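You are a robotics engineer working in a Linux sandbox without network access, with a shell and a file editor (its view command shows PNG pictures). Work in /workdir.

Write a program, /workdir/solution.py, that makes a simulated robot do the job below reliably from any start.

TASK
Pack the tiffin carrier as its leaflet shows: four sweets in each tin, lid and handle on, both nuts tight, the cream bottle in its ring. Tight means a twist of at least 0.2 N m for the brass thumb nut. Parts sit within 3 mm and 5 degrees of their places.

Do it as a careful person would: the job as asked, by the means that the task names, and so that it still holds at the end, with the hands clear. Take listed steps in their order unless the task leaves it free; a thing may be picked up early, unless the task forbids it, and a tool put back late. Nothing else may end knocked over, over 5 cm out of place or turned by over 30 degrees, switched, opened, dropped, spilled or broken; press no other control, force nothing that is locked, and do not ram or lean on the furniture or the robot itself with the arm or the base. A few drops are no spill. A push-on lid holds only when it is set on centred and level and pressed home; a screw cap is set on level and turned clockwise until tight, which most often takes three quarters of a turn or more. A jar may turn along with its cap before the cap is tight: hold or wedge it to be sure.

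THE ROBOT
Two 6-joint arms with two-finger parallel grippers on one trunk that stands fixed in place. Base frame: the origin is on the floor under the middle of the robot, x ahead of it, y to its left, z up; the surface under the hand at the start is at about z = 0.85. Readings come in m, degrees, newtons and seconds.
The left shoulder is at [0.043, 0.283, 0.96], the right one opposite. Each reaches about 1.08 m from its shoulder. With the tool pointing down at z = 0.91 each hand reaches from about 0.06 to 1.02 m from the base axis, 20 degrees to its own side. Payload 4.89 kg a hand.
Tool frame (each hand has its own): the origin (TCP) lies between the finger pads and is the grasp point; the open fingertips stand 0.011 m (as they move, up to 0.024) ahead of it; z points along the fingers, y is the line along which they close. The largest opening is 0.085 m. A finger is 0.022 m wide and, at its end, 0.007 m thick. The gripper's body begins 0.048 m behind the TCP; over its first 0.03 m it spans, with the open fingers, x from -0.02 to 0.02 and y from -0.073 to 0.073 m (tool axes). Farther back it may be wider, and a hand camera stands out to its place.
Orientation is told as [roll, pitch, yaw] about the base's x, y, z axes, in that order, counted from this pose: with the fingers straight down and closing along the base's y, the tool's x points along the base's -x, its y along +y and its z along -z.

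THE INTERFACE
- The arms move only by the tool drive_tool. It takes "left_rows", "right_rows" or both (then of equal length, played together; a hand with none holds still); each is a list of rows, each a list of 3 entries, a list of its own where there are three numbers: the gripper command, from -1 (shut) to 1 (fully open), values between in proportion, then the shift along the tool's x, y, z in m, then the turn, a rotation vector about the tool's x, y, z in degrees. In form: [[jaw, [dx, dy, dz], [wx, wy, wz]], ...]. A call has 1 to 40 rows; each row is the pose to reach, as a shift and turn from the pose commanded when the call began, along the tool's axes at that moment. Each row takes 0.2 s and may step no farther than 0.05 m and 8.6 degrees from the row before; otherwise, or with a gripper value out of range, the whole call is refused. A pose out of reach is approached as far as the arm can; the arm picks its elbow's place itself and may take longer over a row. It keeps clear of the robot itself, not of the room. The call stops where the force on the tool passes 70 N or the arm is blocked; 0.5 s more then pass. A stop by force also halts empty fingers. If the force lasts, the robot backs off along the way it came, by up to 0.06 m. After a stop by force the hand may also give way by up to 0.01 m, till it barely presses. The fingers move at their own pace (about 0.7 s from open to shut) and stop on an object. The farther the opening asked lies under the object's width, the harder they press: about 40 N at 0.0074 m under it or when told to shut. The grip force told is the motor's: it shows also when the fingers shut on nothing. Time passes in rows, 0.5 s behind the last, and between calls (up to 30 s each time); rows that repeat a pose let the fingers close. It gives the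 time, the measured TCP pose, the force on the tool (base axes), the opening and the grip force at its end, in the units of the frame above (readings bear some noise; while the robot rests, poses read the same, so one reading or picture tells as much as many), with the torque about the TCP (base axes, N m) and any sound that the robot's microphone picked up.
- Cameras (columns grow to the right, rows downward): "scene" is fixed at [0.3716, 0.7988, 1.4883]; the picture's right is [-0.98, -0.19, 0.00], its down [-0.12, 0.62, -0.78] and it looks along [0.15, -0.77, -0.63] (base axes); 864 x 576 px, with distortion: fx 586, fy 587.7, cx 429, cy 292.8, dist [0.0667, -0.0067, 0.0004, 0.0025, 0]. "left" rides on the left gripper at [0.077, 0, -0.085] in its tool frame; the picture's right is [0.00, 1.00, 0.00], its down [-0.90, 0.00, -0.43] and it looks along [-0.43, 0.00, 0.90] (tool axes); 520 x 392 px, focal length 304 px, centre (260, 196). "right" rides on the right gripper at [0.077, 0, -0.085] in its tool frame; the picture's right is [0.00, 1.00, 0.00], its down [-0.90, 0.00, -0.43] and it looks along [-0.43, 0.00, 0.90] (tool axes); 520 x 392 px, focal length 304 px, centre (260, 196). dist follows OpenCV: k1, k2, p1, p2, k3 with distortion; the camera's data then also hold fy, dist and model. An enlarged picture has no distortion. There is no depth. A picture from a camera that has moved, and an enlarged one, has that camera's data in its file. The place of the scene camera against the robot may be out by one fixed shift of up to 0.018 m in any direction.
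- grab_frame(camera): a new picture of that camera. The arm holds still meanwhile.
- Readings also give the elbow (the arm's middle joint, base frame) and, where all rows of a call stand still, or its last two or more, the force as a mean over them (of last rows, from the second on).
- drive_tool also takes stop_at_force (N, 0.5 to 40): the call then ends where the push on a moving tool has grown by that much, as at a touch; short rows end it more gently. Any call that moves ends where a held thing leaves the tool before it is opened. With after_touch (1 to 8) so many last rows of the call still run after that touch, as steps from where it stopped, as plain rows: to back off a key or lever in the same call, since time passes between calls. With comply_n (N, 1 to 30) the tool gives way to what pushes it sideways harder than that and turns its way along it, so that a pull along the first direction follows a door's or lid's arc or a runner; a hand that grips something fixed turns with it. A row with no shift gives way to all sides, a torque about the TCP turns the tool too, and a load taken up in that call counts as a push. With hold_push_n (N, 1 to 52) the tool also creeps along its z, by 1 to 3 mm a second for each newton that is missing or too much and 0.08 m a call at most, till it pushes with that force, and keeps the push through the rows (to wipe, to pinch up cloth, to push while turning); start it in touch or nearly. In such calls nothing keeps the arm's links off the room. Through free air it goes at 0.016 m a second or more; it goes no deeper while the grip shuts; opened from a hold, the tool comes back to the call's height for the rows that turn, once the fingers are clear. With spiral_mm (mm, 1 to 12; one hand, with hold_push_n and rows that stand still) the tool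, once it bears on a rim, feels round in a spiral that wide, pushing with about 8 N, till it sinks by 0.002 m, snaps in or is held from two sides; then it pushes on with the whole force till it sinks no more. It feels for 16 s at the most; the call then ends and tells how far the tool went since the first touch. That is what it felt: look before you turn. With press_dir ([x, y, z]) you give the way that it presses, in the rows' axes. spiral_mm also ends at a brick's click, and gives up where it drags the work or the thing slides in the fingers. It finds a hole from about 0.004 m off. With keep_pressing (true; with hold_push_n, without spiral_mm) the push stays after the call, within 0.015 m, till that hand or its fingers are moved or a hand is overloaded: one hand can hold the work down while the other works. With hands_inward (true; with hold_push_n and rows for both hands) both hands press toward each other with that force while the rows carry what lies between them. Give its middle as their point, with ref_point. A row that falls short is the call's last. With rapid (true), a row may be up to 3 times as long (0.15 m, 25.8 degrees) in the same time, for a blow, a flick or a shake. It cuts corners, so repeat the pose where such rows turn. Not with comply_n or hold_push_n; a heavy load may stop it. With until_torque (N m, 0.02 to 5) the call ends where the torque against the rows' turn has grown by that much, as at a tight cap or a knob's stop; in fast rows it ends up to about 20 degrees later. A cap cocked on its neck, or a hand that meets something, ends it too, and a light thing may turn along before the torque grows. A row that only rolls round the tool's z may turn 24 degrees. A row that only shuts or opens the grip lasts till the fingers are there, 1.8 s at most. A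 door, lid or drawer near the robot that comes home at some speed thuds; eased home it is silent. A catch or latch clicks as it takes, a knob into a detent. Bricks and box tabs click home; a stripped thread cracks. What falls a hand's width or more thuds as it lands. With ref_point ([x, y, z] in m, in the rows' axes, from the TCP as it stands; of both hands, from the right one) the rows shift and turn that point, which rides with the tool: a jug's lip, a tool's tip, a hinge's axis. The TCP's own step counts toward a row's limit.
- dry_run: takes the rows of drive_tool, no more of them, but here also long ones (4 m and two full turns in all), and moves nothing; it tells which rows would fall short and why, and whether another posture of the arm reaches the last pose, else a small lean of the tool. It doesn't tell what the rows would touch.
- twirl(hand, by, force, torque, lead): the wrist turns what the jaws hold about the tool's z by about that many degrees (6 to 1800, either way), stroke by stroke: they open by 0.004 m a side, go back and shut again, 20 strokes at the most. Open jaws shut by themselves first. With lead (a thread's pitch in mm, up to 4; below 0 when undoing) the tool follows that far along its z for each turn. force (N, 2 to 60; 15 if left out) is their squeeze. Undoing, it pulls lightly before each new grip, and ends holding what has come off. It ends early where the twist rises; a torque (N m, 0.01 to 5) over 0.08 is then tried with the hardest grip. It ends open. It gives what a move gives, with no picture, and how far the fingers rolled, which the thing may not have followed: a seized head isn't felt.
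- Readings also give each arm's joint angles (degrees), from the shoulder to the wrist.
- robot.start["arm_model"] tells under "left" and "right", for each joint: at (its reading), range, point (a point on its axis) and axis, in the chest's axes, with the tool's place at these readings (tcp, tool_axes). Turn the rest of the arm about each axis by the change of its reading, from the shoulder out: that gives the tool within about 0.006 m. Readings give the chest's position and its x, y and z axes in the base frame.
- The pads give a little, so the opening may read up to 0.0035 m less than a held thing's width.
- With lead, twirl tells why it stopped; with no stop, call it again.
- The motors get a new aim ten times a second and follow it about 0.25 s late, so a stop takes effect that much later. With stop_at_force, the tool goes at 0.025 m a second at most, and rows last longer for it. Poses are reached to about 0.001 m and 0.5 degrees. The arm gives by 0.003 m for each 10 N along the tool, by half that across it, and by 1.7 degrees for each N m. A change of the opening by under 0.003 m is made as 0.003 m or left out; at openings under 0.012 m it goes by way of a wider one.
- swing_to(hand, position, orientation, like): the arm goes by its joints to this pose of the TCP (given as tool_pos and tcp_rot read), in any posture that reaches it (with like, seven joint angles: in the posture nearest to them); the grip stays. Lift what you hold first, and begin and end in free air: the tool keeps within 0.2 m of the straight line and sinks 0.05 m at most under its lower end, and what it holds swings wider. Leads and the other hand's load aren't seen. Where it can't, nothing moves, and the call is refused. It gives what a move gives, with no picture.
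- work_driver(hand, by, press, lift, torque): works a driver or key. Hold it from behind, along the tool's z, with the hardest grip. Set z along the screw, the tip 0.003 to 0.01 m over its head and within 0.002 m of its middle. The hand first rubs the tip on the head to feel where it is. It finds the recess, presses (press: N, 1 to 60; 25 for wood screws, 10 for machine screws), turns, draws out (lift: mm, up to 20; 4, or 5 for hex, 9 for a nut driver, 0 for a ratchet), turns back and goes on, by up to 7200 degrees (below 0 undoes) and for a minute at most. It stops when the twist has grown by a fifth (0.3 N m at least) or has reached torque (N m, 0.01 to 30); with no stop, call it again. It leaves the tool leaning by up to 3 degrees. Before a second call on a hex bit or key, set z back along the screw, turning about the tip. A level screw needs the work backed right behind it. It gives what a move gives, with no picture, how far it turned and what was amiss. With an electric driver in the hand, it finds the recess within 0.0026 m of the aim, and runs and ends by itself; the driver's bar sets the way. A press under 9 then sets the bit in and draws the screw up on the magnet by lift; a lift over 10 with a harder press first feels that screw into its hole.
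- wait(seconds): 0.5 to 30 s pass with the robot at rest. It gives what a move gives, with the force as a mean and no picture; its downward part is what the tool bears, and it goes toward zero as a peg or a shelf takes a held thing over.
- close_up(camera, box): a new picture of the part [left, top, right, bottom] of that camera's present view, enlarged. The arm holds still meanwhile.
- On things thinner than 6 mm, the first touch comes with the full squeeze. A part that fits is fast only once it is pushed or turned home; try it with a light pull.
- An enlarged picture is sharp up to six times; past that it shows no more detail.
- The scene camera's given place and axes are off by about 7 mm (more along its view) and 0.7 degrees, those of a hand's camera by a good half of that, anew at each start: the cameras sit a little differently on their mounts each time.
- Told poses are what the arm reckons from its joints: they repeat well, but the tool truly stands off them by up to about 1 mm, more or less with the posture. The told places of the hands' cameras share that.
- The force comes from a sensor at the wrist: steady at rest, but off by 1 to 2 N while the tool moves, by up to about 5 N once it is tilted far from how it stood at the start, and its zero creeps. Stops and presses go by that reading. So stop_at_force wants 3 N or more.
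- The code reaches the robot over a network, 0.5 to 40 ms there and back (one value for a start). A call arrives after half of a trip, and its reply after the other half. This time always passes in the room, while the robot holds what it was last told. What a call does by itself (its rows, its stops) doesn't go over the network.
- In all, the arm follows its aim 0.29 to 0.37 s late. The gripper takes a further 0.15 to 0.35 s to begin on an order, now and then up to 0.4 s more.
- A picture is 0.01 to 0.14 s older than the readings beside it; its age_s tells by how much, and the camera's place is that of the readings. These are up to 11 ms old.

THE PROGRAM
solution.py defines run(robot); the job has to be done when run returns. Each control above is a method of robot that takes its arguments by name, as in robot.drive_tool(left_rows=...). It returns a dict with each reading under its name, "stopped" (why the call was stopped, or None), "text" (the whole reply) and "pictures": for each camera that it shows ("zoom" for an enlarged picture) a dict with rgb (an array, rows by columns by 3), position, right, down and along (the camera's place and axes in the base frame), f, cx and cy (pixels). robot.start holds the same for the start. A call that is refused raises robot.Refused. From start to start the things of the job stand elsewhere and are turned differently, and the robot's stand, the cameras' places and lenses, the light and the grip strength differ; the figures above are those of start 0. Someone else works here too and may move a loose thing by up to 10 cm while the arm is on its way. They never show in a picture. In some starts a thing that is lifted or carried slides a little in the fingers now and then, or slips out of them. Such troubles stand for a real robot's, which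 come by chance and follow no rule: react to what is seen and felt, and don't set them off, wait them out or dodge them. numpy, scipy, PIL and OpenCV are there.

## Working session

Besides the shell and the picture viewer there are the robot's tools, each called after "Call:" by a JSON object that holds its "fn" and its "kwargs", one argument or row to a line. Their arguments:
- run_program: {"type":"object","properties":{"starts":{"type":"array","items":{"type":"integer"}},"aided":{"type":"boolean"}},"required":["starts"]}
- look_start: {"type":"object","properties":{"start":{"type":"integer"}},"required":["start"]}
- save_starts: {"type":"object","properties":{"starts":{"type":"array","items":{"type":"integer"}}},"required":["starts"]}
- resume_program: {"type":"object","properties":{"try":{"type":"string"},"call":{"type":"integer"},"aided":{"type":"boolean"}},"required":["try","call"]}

Start 0 reads:
time: 0.0
left_tool_pos: [0.5109, 0.2304, 1.1068]
left_tcp_rot: [0.0, 0.1, 0.1]
left_force: [0.0, 0.0, 0.0]
left_ft_torque: [0.0, 0.0, 0.0]
left_grip_width: 0.0851
left_finger_force: 0.1
left_joint angles: [6.9, -2.6, 0.0, 97.8, 95.1, 90.0, 7.0]
left_elbow: [0.04, 0.415, 1.3851]
right_tool_pos: [0.6282, -0.304, 1.1096]
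right_tcp_rot: [0.0, 0.0, 0.0]
right_force: [0.0, 0.0, 0.0]
right_ft_torque: [0.0, 0.0, 0.0]
right_grip_width: 0.0851
right_finger_force: 0.1
right_joint angles: [-1.8, 9.9, 0.0, 84.0, 93.9, 90.0, -1.8]
right_elbow: [0.1333, -0.4151, 1.3789]
chest position: [0.0001, 0.0002, 0.96]
chest axes: [[1.0, 0.0004, 0.0], [-0.0004, 1.0, 0.0], [0.0, 0.0, 1.0]]
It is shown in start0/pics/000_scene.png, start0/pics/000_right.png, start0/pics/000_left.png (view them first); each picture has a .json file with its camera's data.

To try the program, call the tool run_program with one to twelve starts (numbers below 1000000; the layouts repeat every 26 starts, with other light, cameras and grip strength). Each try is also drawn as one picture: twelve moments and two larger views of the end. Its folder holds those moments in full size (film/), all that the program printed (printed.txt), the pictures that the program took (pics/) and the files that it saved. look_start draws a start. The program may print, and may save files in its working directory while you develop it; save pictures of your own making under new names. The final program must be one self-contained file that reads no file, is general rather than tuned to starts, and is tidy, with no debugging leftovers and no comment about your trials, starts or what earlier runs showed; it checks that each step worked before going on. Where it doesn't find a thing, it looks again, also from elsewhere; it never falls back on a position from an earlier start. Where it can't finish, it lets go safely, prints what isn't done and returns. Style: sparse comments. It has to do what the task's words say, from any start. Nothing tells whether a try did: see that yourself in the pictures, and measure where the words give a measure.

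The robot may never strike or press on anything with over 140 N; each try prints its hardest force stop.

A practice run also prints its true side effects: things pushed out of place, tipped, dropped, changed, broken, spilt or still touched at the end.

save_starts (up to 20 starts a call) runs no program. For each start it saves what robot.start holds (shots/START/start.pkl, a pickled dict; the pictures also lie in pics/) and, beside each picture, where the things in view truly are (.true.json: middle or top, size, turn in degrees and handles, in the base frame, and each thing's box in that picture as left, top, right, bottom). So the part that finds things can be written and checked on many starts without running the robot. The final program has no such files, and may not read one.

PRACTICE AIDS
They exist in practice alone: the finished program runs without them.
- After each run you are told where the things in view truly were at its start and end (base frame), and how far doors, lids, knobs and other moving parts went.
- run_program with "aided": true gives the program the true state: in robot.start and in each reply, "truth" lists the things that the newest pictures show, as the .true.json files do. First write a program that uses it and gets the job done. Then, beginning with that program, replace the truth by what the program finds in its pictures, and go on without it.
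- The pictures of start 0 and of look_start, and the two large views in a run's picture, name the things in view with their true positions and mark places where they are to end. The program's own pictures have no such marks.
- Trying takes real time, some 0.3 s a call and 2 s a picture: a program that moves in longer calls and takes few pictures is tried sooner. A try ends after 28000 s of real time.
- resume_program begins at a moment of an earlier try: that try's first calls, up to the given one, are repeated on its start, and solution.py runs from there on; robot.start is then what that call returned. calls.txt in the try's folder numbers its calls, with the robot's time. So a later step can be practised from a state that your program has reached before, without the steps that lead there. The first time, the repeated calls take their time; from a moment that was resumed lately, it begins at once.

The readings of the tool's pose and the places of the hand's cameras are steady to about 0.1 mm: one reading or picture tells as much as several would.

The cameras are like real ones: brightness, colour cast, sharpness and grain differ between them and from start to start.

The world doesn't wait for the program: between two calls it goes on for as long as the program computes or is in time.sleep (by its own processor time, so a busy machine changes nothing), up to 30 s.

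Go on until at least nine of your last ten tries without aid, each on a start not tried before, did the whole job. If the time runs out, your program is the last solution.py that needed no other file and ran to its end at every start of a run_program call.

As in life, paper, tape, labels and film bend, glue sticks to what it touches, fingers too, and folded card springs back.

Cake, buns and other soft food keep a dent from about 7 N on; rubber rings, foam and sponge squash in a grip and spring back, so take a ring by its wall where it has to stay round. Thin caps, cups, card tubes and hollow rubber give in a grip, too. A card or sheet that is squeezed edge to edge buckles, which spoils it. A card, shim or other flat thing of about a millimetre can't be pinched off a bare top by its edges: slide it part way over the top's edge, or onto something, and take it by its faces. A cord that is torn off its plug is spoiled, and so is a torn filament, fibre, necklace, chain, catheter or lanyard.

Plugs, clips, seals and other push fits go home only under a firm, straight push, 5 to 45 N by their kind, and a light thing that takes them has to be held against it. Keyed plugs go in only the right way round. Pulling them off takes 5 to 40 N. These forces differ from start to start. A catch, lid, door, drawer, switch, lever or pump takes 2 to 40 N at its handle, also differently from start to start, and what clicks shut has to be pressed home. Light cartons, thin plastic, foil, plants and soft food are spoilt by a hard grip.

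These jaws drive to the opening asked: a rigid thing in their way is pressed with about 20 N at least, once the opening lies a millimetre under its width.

```bash
cd /workdir; ls -laR . | head -50; cat start0/pics/*.json; nproc; python3 -c "import cv2, scipy, numpy; print(cv2.__version__, scipy.__version__, numpy.__version__)"
```

```text
.:
total 16
drwxr-xr-x  4 agent agent 4096 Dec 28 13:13 .
drwxr-xr-x 22 root  root  4096 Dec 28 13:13 ..
drwxr-xr-x  2 agent agent 4096 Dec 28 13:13 pics
drwxr-xr-x  3 agent agent 4096 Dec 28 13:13 start0

./pics:
total 8
drwxr-xr-x 2 agent agent 4096 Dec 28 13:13 .
drwxr-xr-x 4 agent agent 4096 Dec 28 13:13 ..

./start0:
total 12
drwxr-xr-x 3 agent agent 4096 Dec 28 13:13 .
drwxr-xr-x 4 agent agent 4096 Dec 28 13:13 ..
drwxr-xr-x 2 agent agent 4096 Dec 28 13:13 pics

./start0/pics:
total 1384
drwxr-xr-x 2 agent agent   4096 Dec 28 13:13 .
drwxr-xr-x 3 agent agent   4096 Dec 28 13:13 ..
-rw-r--r-- 1 agent agent    196 Jan  1  1970 000_left.json
-rw-r--r-- 1 agent agent 281571 Jan  1  1970 000_left.png
-rw-r--r-- 1 agent agent    197 Jan  1  1970 000_right.json
-rw-r--r-- 1 agent agent 289603 Jan  1  1970 000_right.png
-rw-r--r-- 1 agent agent    277 Jan  1  1970 000_scene.json
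-rw-r--r-- 1 agent agent 823160 Jan  1  1970 000_scene.png
{"position": [0.4334, 0.2298, 1.1916], "right": [-0.0004, 1.0, -0.001], "down": [0.9037, 0.0008, 0.4282], "along": [0.4282, -0.0008, -0.9037], "f": 303.5, "cx": 260.0, "cy": 196.0, "age_s": 0.045}{"position": [0.5513, -0.3035, 1.1949], "right": [0.0003, 1.0, -0.0015], "down": [0.9031, 0.0003, 0.4293], "along": [0.4293, -0.0015, -0.9031], "f": 303.5, "cx": 260.0, "cy": 196.0, "age_s": 0.041}{"position": [0.3716, 0.7988, 1.4883], "right": [-0.9822, -0.1879, 0.0], "down": [-0.1177, 0.6151, -0.7796], "along": [0.1465, -0.7657, -0.6263], "f": 586.0, "cx": 429.0, "cy": 292.8, "fy": 587.7, "dist": [0.0667, -0.0067, 0.0004, 0.0025, 0], "model": "radial", "age_s": 0.092}2
4.12.0 1.16.1 2.3.5
```

View /workdir/start0/pics/000_scene.png

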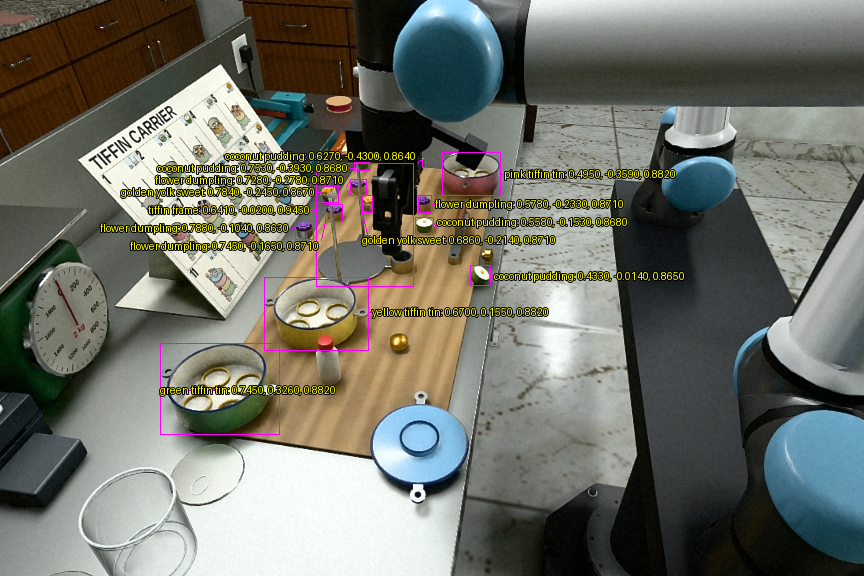

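View /workdir/start0/pics/000_right.png

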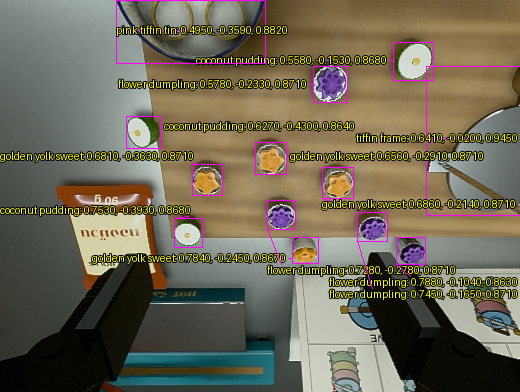

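View /workdir/start0/pics/000_left.png

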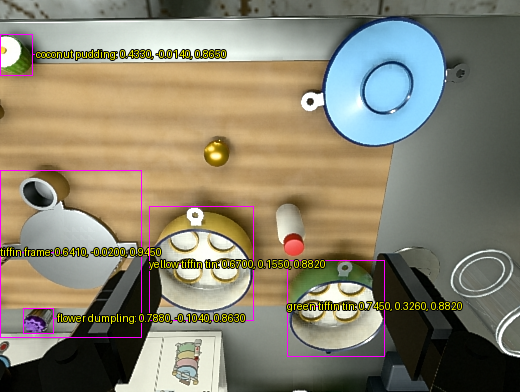

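Call:
{"fn": "save_starts", "kwargs": {
  "starts": [0,1,2,3,4,5,6,7,8,9,10,11,12]
}}

```text
shots/0: start.pkl, pics/000_scene.true.json, pics/000_right.true.json, pics/000_left.true.json
shots/1: start.pkl, pics/000_scene.true.json, pics/000_right.true.json, pics/000_left.true.json
shots/2: start.pkl, pics/000_scene.true.json, pics/000_right.true.json, pics/000_left.true.json
shots/3: start.pkl, pics/000_scene.true.json, pics/000_right.true.json, pics/000_left.true.json
shots/4: start.pkl, pics/000_scene.true.json, pics/000_right.true.json, pics/000_left.true.json
shots/5: start.pkl, pics/000_scene.true.json, pics/000_right.true.json, pics/000_left.true.json
shots/6: start.pkl, pics/000_scene.true.json, pics/000_right.true.json, pics/000_left.true.json
shots/7: start.pkl, pics/000_scene.true.json, pics/000_right.true.json, pics/000_left.true.json
shots/8: start.pkl, pics/000_scene.true.json, pics/000_right.true.json, pics/000_left.true.json
shots/9: start.pkl, pics/000_scene.true.json, pics/000_right.true.json, pics/000_left.true.json
shots/10: start.pkl, pics/000_scene.true.json, pics/000_right.true.json, pics/000_left.true.json
shots/11: start.pkl, pics/000_scene.true.json, pics/000_right.true.json, pics/000_left.true.json
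shots/12: start.pkl, pics/000_scene.true.json, pics/000_right.true.json, pics/000_left.true.json
```

Call:
{"fn": "save_starts", "kwargs": {
  "starts": [13,14,15,16,17,18,19,20,21,22,23,24,25]
}}

```text
shots/13: start.pkl, pics/000_scene.true.json, pics/000_right.true.json, pics/000_left.true.json
shots/14: start.pkl, pics/000_scene.true.json, pics/000_right.true.json, pics/000_left.true.json
shots/15: start.pkl, pics/000_scene.true.json, pics/000_right.true.json, pics/000_left.true.json
shots/16: start.pkl, pics/000_scene.true.json, pics/000_right.true.json, pics/000_left.true.json
shots/17: start.pkl, pics/000_scene.true.json, pics/000_right.true.json, pics/000_left.true.json
shots/18: start.pkl, pics/000_scene.true.json, pics/000_right.true.json, pics/000_left.true.json
shots/19: start.pkl, pics/000_scene.true.json, pics/000_right.true.json, pics/000_left.true.json
shots/20: start.pkl, pics/000_scene.true.json, pics/000_right.true.json, pics/000_left.true.json
shots/21: start.pkl, pics/000_scene.true.json, pics/000_right.true.json, pics/000_left.true.json
shots/22: start.pkl, pics/000_scene.true.json, pics/000_right.true.json, pics/000_left.true.json
shots/23: start.pkl, pics/000_scene.true.json, pics/000_right.true.json, pics/000_left.true.json
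shots/24: start.pkl, pics/000_scene.true.json, pics/000_right.true.json, pics/000_left.true.json
shots/25: start.pkl, pics/000_scene.true.json, pics/000_right.true.json, pics/000_left.true.json
```

```bash
cd /workdir; ls -la shots/0 shots/0/pics; cat shots/0/pics/000_scene.true.json; echo; cat shots/0/pics/000_left.true.json; python3 -c "
import pickle
d=pickle.load(open('shots/0/start.pkl','rb'))
for k,v in d.items():
    if k=='pictures':
        for c,p in v.items():
            print(c,{a:(b.shape if hasattr(b,'shape') and a=='rgb' else b) for a,b in p.items()})
    else: print(k,repr(v))
"
```

```text
shots/0:
total 2672
drwxr-xr-x  3 agent agent    4096 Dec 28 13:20 .
drwxr-xr-x 28 agent agent    4096 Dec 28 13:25 ..
drwxr-xr-x  2 agent agent    4096 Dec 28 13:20 pics
-rw-r--r--  1 agent agent 2720753 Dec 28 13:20 start.pkl

shots/0/pics:
total 1404
drwxr-xr-x 2 agent agent   4096 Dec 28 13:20 .
drwxr-xr-x 3 agent agent   4096 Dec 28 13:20 ..
-rw-r--r-- 1 agent agent    196 Jan  1  1970 000_left.json
-rw-r--r-- 1 agent agent 286618 Jan  1  1970 000_left.png
-rw-r--r-- 1 agent agent   2543 Jan  1  1970 000_left.true.json
-rw-r--r-- 1 agent agent    197 Jan  1  1970 000_right.json
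-rw-r--r-- 1 agent agent 276690 Jan  1  1970 000_right.png
-rw-r--r-- 1 agent agent   2777 Jan  1  1970 000_right.true.json
-rw-r--r-- 1 agent agent    277 Jan  1  1970 000_scene.json
-rw-r--r-- 1 agent agent 839465 Jan  1  1970 000_scene.png
-rw-r--r-- 1 agent agent   2813 Jan  1  1970 000_scene.true.json
{"time_s": 0.0, "things": [{"name": "tiffin frame", "centre": [0.641, -0.02, 0.945], "size": [0.174, 0.176, 0.175], "yaw": -90.0, "tilt": 0, "foot_top_z": [0.858, 1.033], "box": [316, 163, 413, 286]}, {"name": "green tiffin tin", "centre": [0.745, 0.326, 0.882], "size": [0.168, 0.124, 0.048], "yaw": -3.0, "tilt": 0, "foot_top_z": [0.858, 0.906], "box": [160, 343, 279, 434]}, {"name": "coconut pudding", "centre": [0.753, -0.393, 0.868], "size": [0.033, 0.033, 0.02], "yaw": 162.0, "tilt": 0, "foot_top_z": [0.858, 0.878], "box": [354, 162, 369, 170]}, {"name": "coconut pudding", "centre": [0.627, -0.43, 0.864], "size": [0.033, 0.033, 0.02], "yaw": 136.0, "tilt": 25, "foot_top_z": [0.846, 0.883], "box": [422, 159, 425, 167]}, {"name": "coconut pudding", "centre": [0.558, -0.153, 0.868], "size": [0.033, 0.033, 0.02], "yaw": 10.0, "tilt": 0, "foot_top_z": [0.858, 0.878], "box": [415, 217, 433, 233]}, {"name": "coconut pudding", "centre": [0.433, -0.014, 0.865], "size": [0.033, 0.033, 0.02], "yaw": -98.0, "tilt": 31, "foot_top_z": [0.847, 0.884], "box": [470, 265, 490, 285]}, {"name": "yellow tiffin tin", "centre": [0.67, 0.155, 0.882], "size": [0.168, 0.124, 0.048], "yaw": 0.0, "tilt": 0, "foot_top_z": [0.858, 0.906], "box": [264, 277, 368, 350]}, {"name": "golden yolk sweet", "centre": [0.681, -0.363, 0.871], "size": [0.033, 0.033, 0.026], "yaw": 90.0, "tilt": 0, "foot_top_z": [0.858, 0.884]}, {"name": "golden yolk sweet", "centre": [0.656, -0.291, 0.871], "size": [0.033, 0.033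, 0.026], "yaw": -108.0, "tilt": 0, "foot_top_z": [0.858, 0.884]}, {"name": "golden yolk sweet", "centre": [0.784, -0.245, 0.867], "size": [0.033, 0.033, 0.026], "yaw": -84.0, "tilt": 20, "foot_top_z": [0.848, 0.885], "box": [321, 186, 338, 202]}, {"name": "golden yolk sweet", "centre": [0.686, -0.214, 0.871], "size": [0.033, 0.033, 0.026], "yaw": 31.0, "tilt": 0, "foot_top_z": [0.858, 0.884], "box": [362, 195, 372, 212]}, {"name": "pink tiffin tin", "centre": [0.495, -0.359, 0.882], "size": [0.168, 0.124, 0.048], "yaw": 90.0, "tilt": 0, "foot_top_z": [0.858, 0.906], "box": [442, 152, 500, 195]}, {"name": "flower dumpling", "centre": [0.578, -0.233, 0.871], "size": [0.033, 0.033, 0.026], "yaw": -159.0, "tilt": 0, "foot_top_z": [0.858, 0.884], "box": [418, 195, 431, 212]}, {"name": "flower dumpling", "centre": [0.728, -0.278, 0.871], "size": [0.033, 0.033, 0.026], "yaw": 89.0, "tilt": 0, "foot_top_z": [0.858, 0.884], "box": [350, 179, 366, 195]}, {"name": "flower dumpling", "centre": [0.788, -0.104, 0.863], "size": [0.033, 0.033, 0.026], "yaw": -104.0, "tilt": 0, "foot_top_z": [0.85, 0.876], "box": [295, 221, 313, 239]}, {"name": "flower dumpling", "centre": [0.745, -0.165, 0.871], "size": [0.033, 0.033, 0.026], "yaw": 141.0, "tilt": 0, "foot_top_z": [0.858, 0.884], "box": [325, 204, 342, 221]}]}
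{"time_s": 0.0, "things": [{"name": "tiffin frame", "centre": [0.641, -0.02, 0.945], "size": [0.174, 0.176, 0.175], "yaw": -90.0, "tilt": 0, "foot_top_z": [0.858, 1.033], "box": [0, 170, 141, 337]}, {"name": "green tiffin tin", "centre": [0.745, 0.326, 0.882], "size": [0.168, 0.124, 0.048], "yaw": -3.0, "tilt": 0, "foot_top_z": [0.858, 0.906], "box": [287, 260, 384, 356]}, {"name": "coconut pudding", "centre": [0.753, -0.393, 0.868], "size": [0.033, 0.033, 0.02], "yaw": 162.0, "tilt": 0, "foot_top_z": [0.858, 0.878]}, {"name": "coconut pudding", "centre": [0.627, -0.43, 0.864], "size": [0.033, 0.033, 0.02], "yaw": 136.0, "tilt": 25, "foot_top_z": [0.846, 0.883]}, {"name": "coconut pudding", "centre": [0.558, -0.153, 0.868], "size": [0.033, 0.033, 0.02], "yaw": 10.0, "tilt": 0, "foot_top_z": [0.858, 0.878]}, {"name": "coconut pudding", "centre": [0.433, -0.014, 0.865], "size": [0.033, 0.033, 0.02], "yaw": -98.0, "tilt": 31, "foot_top_z": [0.847, 0.884], "box": [0, 34, 32, 75]}, {"name": "yellow tiffin tin", "centre": [0.67, 0.155, 0.882], "size": [0.168, 0.124, 0.048], "yaw": 0.0, "tilt": 0, "foot_top_z": [0.858, 0.906], "box": [149, 206, 253, 320]}, {"name": "golden yolk sweet", "centre": [0.681, -0.363, 0.871], "size": [0.033, 0.033, 0.026], "yaw": 90.0, "tilt": 0, "foot_top_z": [0.858, 0.884]}, {"name": "golden yolk sweet", "centre": [0.656, -0.291, 0.871], "size": [0.033, 0.033, 0.026], "yaw": -108.0, "tilt": 0, "foot_top_z": [0.858, 0.884]}, {"name": "golden yolk sweet", "centre": [0.784, -0.245, 0.867], "size": [0.033, 0.033, 0.026], "yaw": -84.0, "tilt": 20, "foot_top_z": [0.848, 0.885]}, {"name": "golden yolk sweet", "centre": [0.686, -0.214, 0.871], "size": [0.033, 0.033, 0.026], "yaw": 31.0, "tilt": 0, "foot_top_z": [0.858, 0.884]}, {"name": "pink tiffin tin", "centre":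 [0.495, -0.359, 0.882], "size": [0.168, 0.124, 0.048], "yaw": 90.0, "tilt": 0, "foot_top_z": [0.858, 0.906]}, {"name": "flower dumpling", "centre": [0.578, -0.233, 0.871], "size": [0.033, 0.033, 0.026], "yaw": -159.0, "tilt": 0, "foot_top_z": [0.858, 0.884]}, {"name": "flower dumpling", "centre": [0.728, -0.278, 0.871], "size": [0.033, 0.033, 0.026], "yaw": 89.0, "tilt": 0, "foot_top_z": [0.858, 0.884]}, {"name": "flower dumpling", "centre": [0.788, -0.104, 0.863], "size": [0.033, 0.033, 0.026], "yaw": -104.0, "tilt": 0, "foot_top_z": [0.85, 0.876], "box": [23, 308, 53, 333]}, {"name": "flower dumpling", "centre": [0.745, -0.165, 0.871], "size": [0.033, 0.033, 0.026], "yaw": 141.0, "tilt": 0, "foot_top_z": [0.858, 0.884]}]}stopped None
text 'time: 0.0\nleft_tool_pos: [0.5109, 0.2304, 1.1068]\nleft_tcp_rot: [0.0, 0.1, 0.1]\nleft_force: [0.0, 0.0, 0.0]\nleft_ft_torque: [0.0, 0.0, 0.0]\nleft_grip_width: 0.0851\nleft_finger_force: 0.1\nleft_joint angles: [6.9, -2.6, 0.0, 97.8, 95.1, 90.0, 7.0]\nleft_elbow: [0.04, 0.415, 1.3851]\nright_tool_pos: [0.6282, -0.304, 1.1096]\nright_tcp_rot: [0.0, 0.0, 0.0]\nright_force: [0.0, 0.0, 0.0]\nright_ft_torque: [0.0, 0.0, 0.0]\nright_grip_width: 0.0851\nright_finger_force: 0.1\nright_joint angles: [-1.8, 9.9, 0.0, 84.0, 93.9, 90.0, -1.8]\nright_elbow: [0.1333, -0.4151, 1.3789]\nchest position: [0.0001, 0.0002, 0.96]\nchest axes: [[1.0, 0.0004, 0.0], [-0.0004, 1.0, 0.0], [0.0, 0.0, 1.0]]'
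time 0.0
left_tool_pos [0.5109, 0.2304, 1.1068]
left_tcp_rot [0.0, 0.1, 0.1]
left_force [0.0, 0.0, 0.0]
left_ft_torque [0.0, 0.0, 0.0]
left_grip_width 0.0851
left_finger_force 0.1
left_joint angles [6.9, -2.6, 0.0, 97.8, 95.1, 90.0, 7.0]
left_elbow [0.04, 0.415, 1.3851]
right_tool_pos [0.6282, -0.304, 1.1096]
right_tcp_rot [0.0, 0.0, 0.0]
right_force [0.0, 0.0, 0.0]
right_ft_torque [0.0, 0.0, 0.0]
right_grip_width 0.0851
right_finger_force 0.1
right_joint angles [-1.8, 9.9, 0.0, 84.0, 93.9, 90.0, -1.8]
right_elbow [0.1333, -0.4151, 1.3789]
chest position [0.0001, 0.0002, 0.96]
chest axes [[1.0, 0.0004, 0.0], [-0.0004, 1.0, 0.0], [0.0, 0.0, 1.0]]
scene {'position': array([0.3716, 0.7988, 1.4883]), 'right': array([-0.9822, -0.1879,  0.    ]), 'down': array([-0.1177,  0.6151, -0.7796]), 'along': array([ 0.1465, -0.7657, -0.6263]), 'f': 586.0, 'cx': 429.0, 'cy': 292.8, 'fy': 587.7, 'dist': array([ 0.0667, -0.0067,  0.0004,  0.0025,  0.    ]), 'model': 'radial', 'age_s': 0.092, 'rgb': (576, 864, 3)}
right {'position': array([ 0.5513, -0.3035,  1.1949]), 'right': array([ 3.0e-04,  1.0e+00, -1.5e-03]), 'down': array([9.031e-01, 3.000e-04, 4.293e-01]), 'along': array([ 0.4293, -0.0015, -0.9031]), 'f': 303.5, 'cx': 260.0, 'cy': 196.0, 'age_s': 0.041, 'rgb': (392, 520, 3)}
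left {'position': array([0.4334, 0.2298, 1.1916]), 'right': array([-4.e-04,  1.e+00, -1.e-03]), 'down': array([9.037e-01, 8.000e-04, 4.282e-01]), 'along': array([ 4.282e-01, -8.000e-04, -9.037e-01]), 'f': 303.5, 'cx': 260.0, 'cy': 196.0, 'age_s': 0.045, 'rgb': (392, 520, 3)}
arm_model {'left': {'at': [6.93, -2.62, 0.0, 97.83, 95.14, 90.0, 6.99], 'range': [[-170.0, 170.0], [-95.0, 112.0], [0.0, 0.0], [2.0, 164.0], [-66.0, 273.0], [-170.0, 170.0], [-175.0, 175.0]], 'point': [[0.06, 0.42, 0.0], [0.0433, 0.283, 0.0], [0.0433, 0.283, 0.0], [0.0399, 0.4154, 0.4246], [0.4274, 0.3683, 0.389], [0.4121, 0.2422, 0.389], [0.5112, 0.2301, 0.2889]], 'axis': [[0.0, 0.0, -1.0], [0.1207, 0.9927, 0.0], [0.0, 0.0, 0.0], [0.1207, 0.9927, 0.0], [-0.1207, -0.9927, 0.0], [0.9927, -0.1207, -0.0012], [0.0012, -0.0001, 1.0]], 'slides': [False, False, False, False, False, False, False], 'tcp': [0.511, 0.2302, 0.1468], 'tool_axes': [[-1.0, -0.001, 0.0012], [-0.001, 1.0, 0.0001], [-0.0012, 0.0001, -1.0]]}, 'right': {'at': [-1.84, 9.9, 0.0, 84.05, 93.94, 90.02, -1.85], 'range': [[-170.0, 170.0], [-95.0, 112.0], [0.0, 0.0], [2.0, 164.0], [-66.0, 273.0], [-170.0, 170.0], [-175.0, 175.0]], 'point': [[0.06, -0.42, 0.0], [0.0644, -0.2821, 0.0], [0.0644, -0.2821, 0.0], [0.1333, -0.4153, 0.4187], [0.5241, -0.4279, 0.3917], [0.5282, -0.3009, 0.3917], [0.6282, -0.3042, 0.2917]], 'axis': [[0.0, 0.0, 1.0], [0.0321, 0.9995, 0.0], [0.0, 0.0, 0.0], [0.0321, 0.9995, 0.0], [-0.0321, -0.9995, 0.0], [-0.9995, 0.0321, 0.0001], [-0.0001, -0.0004, -1.0]], 'slides': [False, False, False, False, False, False, False], 'tcp': [0.6281, -0.3042, 0.1496], 'tool_axes': [[-1.0, -0.0002, 0.0001], [-0.0002, 1.0, -0.0004], [-0.0001, -0.0004, -1.0]]}}
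```

```bash
cd /workdir; python3 -c "
import json,glob
for s in range(26):
    print('---',s)
    seen={}
    for c in ['scene','left','right']:
        d=json.load(open(f'shots/{s}/pics/000_{c}.true.json'))
        for t in d['things']:
            seen[(t['name'],tuple(t['centre']))]=t
    for t in seen.values():
        if s<4 or 'tiffin' in t['name'] or t['tilt']>0:
            print(t['name'],t['centre'],t['size'],t['yaw'],t['tilt'],t['foot_top_z'], {k:v for k,v in t.items() if k not in ('name','centre','size','yaw','tilt','foot_top_z','box')})
"
python3 -c "
from PIL import Image
for k in range(0,26,6):
    im=Image.new('RGB',(864*2,576*3))
    for i in range(6):
        if k+i<26: im.paste(Image.open(f'shots/{k+i}/pics/000_scene.png'),((i%2)*864,(i//2)*576))
    im.save(f'pics/m{k}.png')
"
```

```text
--- 0
tiffin frame [0.641, -0.02, 0.945] [0.174, 0.176, 0.175] -90.0 0 [0.858, 1.033] {}
green tiffin tin [0.745, 0.326, 0.882] [0.168, 0.124, 0.048] -3.0 0 [0.858, 0.906] {}
coconut pudding [0.753, -0.393, 0.868] [0.033, 0.033, 0.02] 162.0 0 [0.858, 0.878] {}
coconut pudding [0.627, -0.43, 0.864] [0.033, 0.033, 0.02] 136.0 25 [0.846, 0.883] {}
coconut pudding [0.558, -0.153, 0.868] [0.033, 0.033, 0.02] 10.0 0 [0.858, 0.878] {}
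coconut pudding [0.433, -0.014, 0.865] [0.033, 0.033, 0.02] -98.0 31 [0.847, 0.884] {}
yellow tiffin tin [0.67, 0.155, 0.882] [0.168, 0.124, 0.048] 0.0 0 [0.858, 0.906] {}
golden yolk sweet [0.681, -0.363, 0.871] [0.033, 0.033, 0.026] 90.0 0 [0.858, 0.884] {}
golden yolk sweet [0.656, -0.291, 0.871] [0.033, 0.033, 0.026] -108.0 0 [0.858, 0.884] {}
golden yolk sweet [0.784, -0.245, 0.867] [0.033, 0.033, 0.026] -84.0 20 [0.848, 0.885] {}
golden yolk sweet [0.686, -0.214, 0.871] [0.033, 0.033, 0.026] 31.0 0 [0.858, 0.884] {}
pink tiffin tin [0.495, -0.359, 0.882] [0.168, 0.124, 0.048] 90.0 0 [0.858, 0.906] {}
flower dumpling [0.578, -0.233, 0.871] [0.033, 0.033, 0.026] -159.0 0 [0.858, 0.884] {}
flower dumpling [0.728, -0.278, 0.871] [0.033, 0.033, 0.026] 89.0 0 [0.858, 0.884] {}
flower dumpling [0.788, -0.104, 0.863] [0.033, 0.033, 0.026] -104.0 0 [0.85, 0.876] {}
flower dumpling [0.745, -0.165, 0.871] [0.033, 0.033, 0.026] 141.0 0 [0.858, 0.884] {}
--- 1
tiffin frame [0.541, -0.02, 0.945] [0.174, 0.176, 0.175] -90.0 0 [0.858, 1.033] {}
green tiffin tin [0.633, 0.378, 0.882] [0.168, 0.124, 0.048] 12.0 0 [0.858, 0.906] {}
coconut pudding [0.626, -0.362, 0.868] [0.033, 0.033, 0.02] -100.0 0 [0.858, 0.878] {}
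coconut pudding [0.506, -0.223, 0.868] [0.033, 0.033, 0.02] 75.0 0 [0.858, 0.878] {}
coconut pudding [0.448, -0.149, 0.868] [0.033, 0.033, 0.02] 141.0 0 [0.858, 0.878] {}
coconut pudding [0.517, -0.165, 0.868] [0.033, 0.033, 0.02] 141.0 0 [0.858, 0.878] {}
yellow tiffin tin [0.57, 0.155, 0.882] [0.168, 0.124, 0.048] 0.0 0 [0.858, 0.906] {}
golden yolk sweet [0.546, -0.449, 0.865] [0.033, 0.033, 0.026] 4.0 83 [0.844, 0.887] {}
golden yolk sweet [0.581, -0.297, 0.871] [0.033, 0.033, 0.026] 107.0 0 [0.858, 0.884] {}
golden yolk sweet [0.581, -0.231, 0.871] [0.033, 0.033, 0.026] 124.0 0 [0.858, 0.884] {}
golden yolk sweet [0.581, -0.165, 0.871] [0.033, 0.033, 0.026] 141.0 0 [0.858, 0.884] {}
pink tiffin tin [0.368, -0.321, 0.882] [0.168, 0.124, 0.048] 87.0 0 [0.858, 0.906] {}
flower dumpling [0.476, -0.308, 0.871] [0.033, 0.033, 0.026] 96.0 0 [0.858, 0.884] {}
flower dumpling [0.71, -0.294, 0.863] [0.033, 0.033, 0.026] -78.0 0 [0.85, 0.876] {}
flower dumpling [0.682, -0.231, 0.867] [0.033, 0.033, 0.026] 150.0 23 [0.846, 0.888] {}
flower dumpling [0.689, -0.139, 0.865] [0.033, 0.033, 0.026] -112.0 83 [0.844, 0.887] {}
--- 2
tiffin frame [0.541, -0.12, 0.945] [0.174, 0.176, 0.175] -90.0 0 [0.858, 1.033] {}
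green tiffin tin [0.591, 0.225, 0.882] [0.168, 0.124, 0.048] -95.0 0 [0.858, 0.906] {}
coconut pudding [0.525, -0.448, 0.868] [0.033, 0.033, 0.02] 7.0 0 [0.858, 0.878] {}
coconut pudding [0.443, -0.512, 0.868] [0.033, 0.033, 0.02] 74.0 0 [0.858, 0.878] {}
coconut pudding [0.524, -0.239, 0.868] [0.033, 0.033, 0.02] -102.0 0 [0.858, 0.878] {}
coconut pudding [0.328, -0.078, 0.864] [0.033, 0.033, 0.02] -98.0 22 [0.848, 0.88] {}
yellow tiffin tin [0.57, 0.055, 0.882] [0.168, 0.124, 0.048] 0.0 0 [0.858, 0.906] {}
golden yolk sweet [0.518, -0.379, 0.871] [0.033, 0.033, 0.026] -95.0 0 [0.858, 0.884] {}
golden yolk sweet [0.581, -0.397, 0.871] [0.033, 0.033, 0.026] 107.0 0 [0.858, 0.884] {}
golden yolk sweet [0.699, -0.195, 0.865] [0.033, 0.033, 0.026] -89.0 83 [0.841, 0.89] {}
golden yolk sweet [0.581, -0.265, 0.871] [0.033, 0.033, 0.026] 141.0 0 [0.858, 0.884] {}
pink tiffin tin [0.389, -0.404, 0.882] [0.168, 0.124, 0.048] -5.0 0 [0.858, 0.906] {}
flower dumpling [0.543, -0.532, 0.867] [0.033, 0.033, 0.026] -83.0 22 [0.848, 0.886] {}
flower dumpling [0.698, -0.4, 0.863] [0.033, 0.033, 0.026] -148.0 0 [0.85, 0.876] {}
flower dumpling [0.596, -0.342, 0.871] [0.033, 0.033, 0.026] -109.0 0 [0.858, 0.884] {}
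flower dumpling [0.645, -0.265, 0.871] [0.033, 0.033, 0.026] 141.0 0 [0.858, 0.884] {}
--- 3
tiffin frame [0.691, -0.02, 0.945] [0.174, 0.176, 0.175] -90.0 0 [0.858, 1.033] {}
green tiffin tin [0.795, 0.352, 0.882] [0.168, 0.124, 0.048] -48.0 0 [0.858, 0.906] {}
coconut pudding [0.675, -0.308, 0.868] [0.033, 0.033, 0.02] 161.0 0 [0.858, 0.878] {}
coconut pudding [0.607, -0.216, 0.868] [0.033, 0.033, 0.02] 9.0 0 [0.858, 0.878] {}
coconut pudding [0.481, -0.185, 0.865] [0.033, 0.033, 0.02] -26.0 26 [0.846, 0.883] {}
coconut pudding [0.644, -0.144, 0.868] [0.033, 0.033, 0.02] 13.0 0 [0.858, 0.878] {}
yellow tiffin tin [0.72, 0.155, 0.882] [0.168, 0.124, 0.048] 0.0 0 [0.858, 0.906] {}
golden yolk sweet [0.731, -0.363, 0.871] [0.033, 0.033, 0.026] 90.0 0 [0.858, 0.884] {}
golden yolk sweet [0.864, -0.313, 0.863] [0.033, 0.033, 0.026] 52.0 0 [0.85, 0.876] {}
golden yolk sweet [0.715, -0.248, 0.871] [0.033, 0.033, 0.026] 169.0 0 [0.858, 0.884] {}
golden yolk sweet [0.731, -0.165, 0.871] [0.033, 0.033, 0.026] 141.0 0 [0.858, 0.884] {}
pink tiffin tin [0.514, -0.405, 0.882] [0.168, 0.124, 0.048] -80.0 0 [0.858, 0.906] {}
flower dumpling [0.795, -0.363, 0.871] [0.033, 0.033, 0.026] 90.0 0 [0.858, 0.884] {}
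flower dumpling [0.795, -0.297, 0.871] [0.033, 0.033, 0.026] 107.0 0 [0.858, 0.884] {}
flower dumpling [0.807, -0.179, 0.871] [0.033, 0.033, 0.026] 115.0 0 [0.858, 0.884] {}
flower dumpling [0.843, -0.12, 0.865] [0.033, 0.033, 0.026] 98.0 83 [0.844, 0.887] {}
--- 4
tiffin frame [0.591, -0.07, 0.945] [0.174, 0.176, 0.175] -90.0 0 [0.858, 1.033] {}
green tiffin tin [0.658, 0.329, 0.882] [0.168, 0.124, 0.048] -96.0 0 [0.858, 0.906] {}
yellow tiffin tin [0.62, 0.105, 0.882] [0.168, 0.124, 0.048] 0.0 0 [0.858, 0.906] {}
golden yolk sweet [0.732, -0.135, 0.867] [0.033, 0.033, 0.026] 76.0 24 [0.847, 0.887] {}
pink tiffin tin [0.423, -0.423, 0.882] [0.168, 0.124, 0.048] 69.0 0 [0.858, 0.906] {}
flower dumpling [0.731, -0.207, 0.867] [0.033, 0.033, 0.026] -18.0 24 [0.847, 0.887] {}
--- 5
tiffin frame [0.591, -0.07, 0.945] [0.174, 0.176, 0.175] -90.0 0 [0.858, 1.033] {}
green tiffin tin [0.614, 0.291, 0.882] [0.168, 0.124, 0.048] -80.0 0 [0.858, 0.906] {}
yellow tiffin tin [0.62, 0.105, 0.882] [0.168, 0.124, 0.048] 0.0 0 [0.858, 0.906] {}
golden yolk sweet [0.734, -0.133, 0.867] [0.033, 0.033, 0.026] 65.0 20 [0.847, 0.886] {}
pink tiffin tin [0.443, -0.454, 0.882] [0.168, 0.124, 0.048] -87.0 0 [0.858, 0.906] {}
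--- 6
tiffin frame [0.639, -0.025, 0.945] [0.174, 0.176, 0.175] -90.0 0 [0.858, 1.033] {}
green tiffin tin [0.734, 0.324, 0.882] [0.168, 0.124, 0.048] -8.0 0 [0.858, 0.906] {}
coconut pudding [0.428, -0.155, 0.865] [0.033, 0.033, 0.02] 149.0 25 [0.846, 0.883] {}
yellow tiffin tin [0.668, 0.15, 0.882] [0.168, 0.124, 0.048] 0.0 0 [0.858, 0.906] {}
pink tiffin tin [0.505, -0.34, 0.882] [0.168, 0.124, 0.048] -90.0 0 [0.858, 0.906] {}
flower dumpling [0.78, -0.127, 0.867] [0.033, 0.033, 0.026] 117.0 23 [0.846, 0.888] {}
--- 7
tiffin frame [0.591, -0.02, 0.945] [0.174, 0.176, 0.175] -90.0 0 [0.858, 1.033] {}
green tiffin tin [0.666, 0.34, 0.882] [0.168, 0.124, 0.048] -56.0 0 [0.858, 0.906] {}
yellow tiffin tin [0.62, 0.155, 0.882] [0.168, 0.124, 0.048] 0.0 0 [0.858, 0.906] {}
golden yolk sweet [0.732, -0.095, 0.867] [0.033, 0.033, 0.026] -22.0 23 [0.847, 0.887] {}
pink tiffin tin [0.424, -0.384, 0.882] [0.168, 0.124, 0.048] 148.0 0 [0.858, 0.906] {}
--- 8
tiffin frame [0.541, -0.02, 0.945] [0.174, 0.176, 0.175] -90.0 0 [0.858, 1.033] {}
green tiffin tin [0.577, 0.334, 0.882] [0.168, 0.124, 0.048] 112.0 0 [0.858, 0.906] {}
coconut pudding [0.531, -0.428, 0.865] [0.033, 0.033, 0.02] 43.0 28 [0.845, 0.885] {}
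coconut pudding [0.33, -0.159, 0.865] [0.033, 0.033, 0.02] 44.0 25 [0.846, 0.883] {}
yellow tiffin tin [0.57, 0.155, 0.882] [0.168, 0.124, 0.048] 0.0 0 [0.858, 0.906] {}
pink tiffin tin [0.408, -0.335, 0.882] [0.168, 0.124, 0.048] -90.0 0 [0.858, 0.906] {}
--- 9
tiffin frame [0.691, -0.12, 0.945] [0.174, 0.176, 0.175] -90.0 0 [0.858, 1.033] {}
green tiffin tin [0.809, 0.239, 0.882] [0.168, 0.124, 0.048] -20.0 0 [0.858, 0.906] {}
yellow tiffin tin [0.72, 0.055, 0.882] [0.168, 0.124, 0.048] 0.0 0 [0.858, 0.906] {}
golden yolk sweet [0.461, -0.255, 0.865] [0.033, 0.033, 0.026] -67.0 83 [0.844, 0.887] {}
pink tiffin tin [0.527, -0.503, 0.882] [0.168, 0.124, 0.048] 112.0 0 [0.858, 0.906] {}
flower dumpling [0.833, -0.326, 0.867] [0.033, 0.033, 0.026] -95.0 22 [0.848, 0.886] {}
--- 10
tiffin frame [0.591, -0.02, 0.945] [0.174, 0.176, 0.175] -90.0 0 [0.858, 1.033] {}
green tiffin tin [0.692, 0.336, 0.882] [0.168, 0.124, 0.048] -106.0 0 [0.858, 0.906] {}
yellow tiffin tin [0.62, 0.155, 0.882] [0.168, 0.124, 0.048] 0.0 0 [0.858, 0.906] {}
golden yolk sweet [0.603, -0.433, 0.867] [0.033, 0.033, 0.026] 168.0 21 [0.847, 0.886] {}
pink tiffin tin [0.416, -0.339, 0.882] [0.168, 0.124, 0.048] -73.0 0 [0.858, 0.906] {}
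flower dumpling [0.74, -0.184, 0.865] [0.033, 0.033, 0.026] -63.0 83 [0.844, 0.887] {}
--- 11
tiffin frame [0.691, 0.03, 0.945] [0.174, 0.176, 0.175] -90.0 0 [0.858, 1.033] {}
green tiffin tin [0.798, 0.421, 0.882] [0.168, 0.124, 0.048] -117.0 0 [0.858, 0.906] {}
coconut pudding [0.681, -0.382, 0.864] [0.033, 0.033, 0.02] 25.0 21 [0.847, 0.882] {}
yellow tiffin tin [0.72, 0.205, 0.882] [0.168, 0.124, 0.048] 0.0 0 [0.858, 0.906] {}
pink tiffin tin [0.536, -0.359, 0.882] [0.168, 0.124, 0.048] -79.0 0 [0.858, 0.906] {}
flower dumpling [0.832, -0.152, 0.867] [0.033, 0.033, 0.026] -79.0 23 [0.847, 0.887] {}
--- 12
tiffin frame [0.541, -0.02, 0.945] [0.174, 0.176, 0.175] -90.0 0 [0.858, 1.033] {}
green tiffin tin [0.616, 0.366, 0.882] [0.168, 0.124, 0.048] -104.0 0 [0.858, 0.906] {}
coconut pudding [0.555, -0.432, 0.864] [0.033, 0.033, 0.02] 170.0 21 [0.848, 0.88] {}
yellow tiffin tin [0.57, 0.155, 0.882] [0.168, 0.124, 0.048] 0.0 0 [0.858, 0.906] {}
pink tiffin tin [0.394, -0.389, 0.882] [0.168, 0.124, 0.048] 75.0 0 [0.858, 0.906] {}
flower dumpling [0.681, -0.135, 0.867] [0.033, 0.033, 0.026] 70.0 24 [0.847, 0.888] {}
--- 13
tiffin frame [0.541, 0.08, 0.945] [0.174, 0.176, 0.175] -90.0 0 [0.858, 1.033] {}
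green tiffin tin [0.58, 0.41, 0.882] [0.168, 0.124, 0.048] 0.0 0 [0.858, 0.906] {}
coconut pudding [0.542, -0.332, 0.864] [0.033, 0.033, 0.02] -171.0 22 [0.848, 0.88] {}
coconut pudding [0.328, 0.01, 0.864] [0.033, 0.033, 0.02] -166.0 22 [0.847, 0.881] {}
yellow tiffin tin [0.57, 0.255, 0.882] [0.168, 0.124, 0.048] 0.0 0 [0.858, 0.906] {}
pink tiffin tin [0.398, -0.306, 0.882] [0.168, 0.124, 0.048] -73.0 0 [0.858, 0.906] {}
flower dumpling [0.684, -0.024, 0.867] [0.033, 0.033, 0.026] -86.0 20 [0.848, 0.885] {}
--- 14
tiffin frame [0.641, 0.08, 0.945] [0.174, 0.176, 0.175] -90.0 0 [0.858, 1.033] {}
green tiffin tin [0.685, 0.467, 0.882] [0.168, 0.124, 0.048] 154.0 0 [0.858, 0.906] {}
coconut pudding [0.432, -0.067, 0.865] [0.033, 0.033, 0.02] -40.0 29 [0.845, 0.885] {}
coconut pudding [0.622, -0.332, 0.864] [0.033, 0.033, 0.02] -43.0 22 [0.846, 0.882] {}
yellow tiffin tin [0.67, 0.255, 0.882] [0.168, 0.124, 0.048] 0.0 0 [0.858, 0.906] {}
pink tiffin tin [0.491, -0.244, 0.882] [0.168, 0.124, 0.048] -85.0 0 [0.858, 0.906] {}
flower dumpling [0.782, -0.027, 0.867] [0.033, 0.033, 0.026] 54.0 23 [0.846, 0.888] {}
--- 15
tiffin frame [0.491, -0.07, 0.945] [0.174, 0.176, 0.175] -90.0 0 [0.858, 1.033] {}
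green tiffin tin [0.53, 0.31, 0.882] [0.168, 0.124, 0.048] -66.0 0 [0.858, 0.906] {}
coconut pudding [0.28, -0.188, 0.865] [0.033, 0.033, 0.02] 53.0 25 [0.846, 0.883] {}
yellow tiffin tin [0.52, 0.105, 0.882] [0.168, 0.124, 0.048] 0.0 0 [0.858, 0.906] {}
golden yolk sweet [0.279, -0.245, 0.867] [0.033, 0.033, 0.026] -163.0 25 [0.847, 0.888] {}
golden yolk sweet [0.634, -0.135, 0.867] [0.033, 0.033, 0.026] -40.0 20 [0.847, 0.887] {}
pink tiffin tin [0.358, -0.385, 0.882] [0.168, 0.124, 0.048] -90.0 0 [0.858, 0.906] {}
flower dumpling [0.632, -0.42, 0.867] [0.033, 0.033, 0.026] -18.0 24 [0.847, 0.887] {}
--- 16
tiffin frame [0.653, 0.023, 0.945] [0.174, 0.176, 0.175] -92.0 0 [0.858, 1.033] {}
green tiffin tin [0.659, 0.368, 0.882] [0.168, 0.124, 0.048] 178.0 0 [0.858, 0.906] {}
coconut pudding [0.601, -0.392, 0.865] [0.033, 0.033, 0.02] 174.0 83 [0.841, 0.889] {}
yellow tiffin tin [0.62, 0.205, 0.882] [0.168, 0.124, 0.048] 0.0 0 [0.858, 0.906] {}
pink tiffin tin [0.458, -0.285, 0.882] [0.168, 0.124, 0.048] -90.0 0 [0.858, 0.906] {}
flower dumpling [0.368, -0.153, 0.865] [0.033, 0.033, 0.026] 97.0 83 [0.844, 0.887] {}
flower dumpling [0.733, -0.122, 0.867] [0.033, 0.033, 0.026] 40.0 21 [0.846, 0.887] {}
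--- 17
tiffin frame [0.541, -0.12, 0.945] [0.174, 0.176, 0.175] -90.0 0 [0.858, 1.033] {}
green tiffin tin [0.609, 0.272, 0.882] [0.168, 0.124, 0.048] -165.0 0 [0.858, 0.906] {}
yellow tiffin tin [0.57, 0.055, 0.882] [0.168, 0.124, 0.048] 0.0 0 [0.858, 0.906] {}
pink tiffin tin [0.408, -0.435, 0.882] [0.168, 0.124, 0.048] -90.0 0 [0.858, 0.906] {}
--- 18
tiffin frame [0.545, -0.12, 0.945] [0.174, 0.176, 0.175] -91.0 0 [0.858, 1.033] {}
green tiffin tin [0.629, 0.277, 0.882] [0.168, 0.124, 0.048] -96.0 0 [0.858, 0.906] {}
yellow tiffin tin [0.577, 0.055, 0.882] [0.168, 0.124, 0.048] -1.0 0 [0.858, 0.906] {}
pink tiffin tin [0.407, -0.433, 0.882] [0.168, 0.124, 0.048] -91.0 0 [0.858, 0.906] {}
--- 19
tiffin frame [0.591, 0.03, 0.945] [0.174, 0.176, 0.175] -90.0 0 [0.858, 1.033] {}
green tiffin tin [0.658, 0.423, 0.882] [0.168, 0.124, 0.048] -125.0 0 [0.858, 0.906] {}
coconut pudding [0.367, -0.064, 0.865] [0.033, 0.033, 0.02] 91.0 83 [0.844, 0.886] {}
yellow tiffin tin [0.62, 0.205, 0.882] [0.168, 0.124, 0.048] 0.0 0 [0.858, 0.906] {}
pink tiffin tin [0.468, -0.362, 0.882] [0.168, 0.124, 0.048] -89.0 0 [0.858, 0.906] {}
--- 20
tiffin frame [0.641, -0.07, 0.945] [0.174, 0.176, 0.175] -90.0 0 [0.858, 1.033] {}
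green tiffin tin [0.667, 0.332, 0.882] [0.168, 0.124, 0.048] 90.0 5 [0.851, 0.913] {}
coconut pudding [0.619, -0.478, 0.865] [0.033, 0.033, 0.02] -22.0 27 [0.846, 0.884] {}
yellow tiffin tin [0.67, 0.105, 0.882] [0.168, 0.124, 0.048] 0.0 0 [0.858, 0.906] {}
pink tiffin tin [0.508, -0.385, 0.882] [0.168, 0.124, 0.048] -90.0 0 [0.858, 0.906] {}
flower dumpling [0.782, -0.212, 0.867] [0.033, 0.033, 0.026] 81.0 24 [0.847, 0.887] {}
--- 21
tiffin frame [0.591, -0.02, 0.945] [0.174, 0.176, 0.175] -90.0 0 [0.858, 1.033] {}
green tiffin tin [0.688, 0.382, 0.882] [0.168, 0.124, 0.048] -97.0 4 [0.851, 0.913] {}
yellow tiffin tin [0.62, 0.155, 0.882] [0.168, 0.124, 0.048] 0.0 0 [0.858, 0.906] {}
pink tiffin tin [0.458, -0.335, 0.882] [0.168, 0.124, 0.048] -90.0 0 [0.858, 0.906] {}
--- 22
tiffin frame [0.591, 0.03, 0.945] [0.174, 0.176, 0.175] -90.0 0 [0.858, 1.033] {}
green tiffin tin [0.654, 0.4, 0.882] [0.168, 0.124, 0.048] -49.0 0 [0.858, 0.906] {}
yellow tiffin tin [0.62, 0.205, 0.882] [0.168, 0.124, 0.048] 0.0 0 [0.858, 0.906] {}
pink tiffin tin [0.418, -0.302, 0.882] [0.168, 0.124, 0.048] -65.0 0 [0.858, 0.906] {}
--- 23
tiffin frame [0.691, -0.02, 0.945] [0.174, 0.176, 0.175] -90.0 0 [0.858, 1.033] {}
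green tiffin tin [0.776, 0.368, 0.882] [0.168, 0.124, 0.048] 142.0 0 [0.858, 0.906] {}
yellow tiffin tin [0.72, 0.155, 0.882] [0.168, 0.124, 0.048] 0.0 0 [0.858, 0.906] {}
pink tiffin tin [0.558, -0.335, 0.882] [0.168, 0.124, 0.048] -90.0 0 [0.858, 0.906] {}
flower dumpling [0.831, -0.17, 0.867] [0.033, 0.033, 0.026] -82.0 24 [0.848, 0.887] {}
--- 24
tiffin frame [0.591, -0.07, 0.945] [0.174, 0.176, 0.175] -90.0 0 [0.858, 1.033] {}
green tiffin tin [0.642, 0.323, 0.882] [0.168, 0.124, 0.048] 156.0 0 [0.858, 0.906] {}
yellow tiffin tin [0.62, 0.105, 0.882] [0.168, 0.124, 0.048] 0.0 0 [0.858, 0.906] {}
pink tiffin tin [0.458, -0.385, 0.882] [0.168, 0.124, 0.048] -90.0 0 [0.858, 0.906] {}
--- 25
tiffin frame [0.64, 0.023, 0.945] [0.174, 0.176, 0.175] -90.0 0 [0.858, 1.033] {}
green tiffin tin [0.746, 0.394, 0.882] [0.168, 0.124, 0.048] 69.0 0 [0.858, 0.906] {}
yellow tiffin tin [0.669, 0.198, 0.882] [0.168, 0.124, 0.048] 0.0 0 [0.858, 0.906] {}
pink tiffin tin [0.506, -0.292, 0.882] [0.168, 0.124, 0.048] -90.0 0 [0.858, 0.906] {}
```

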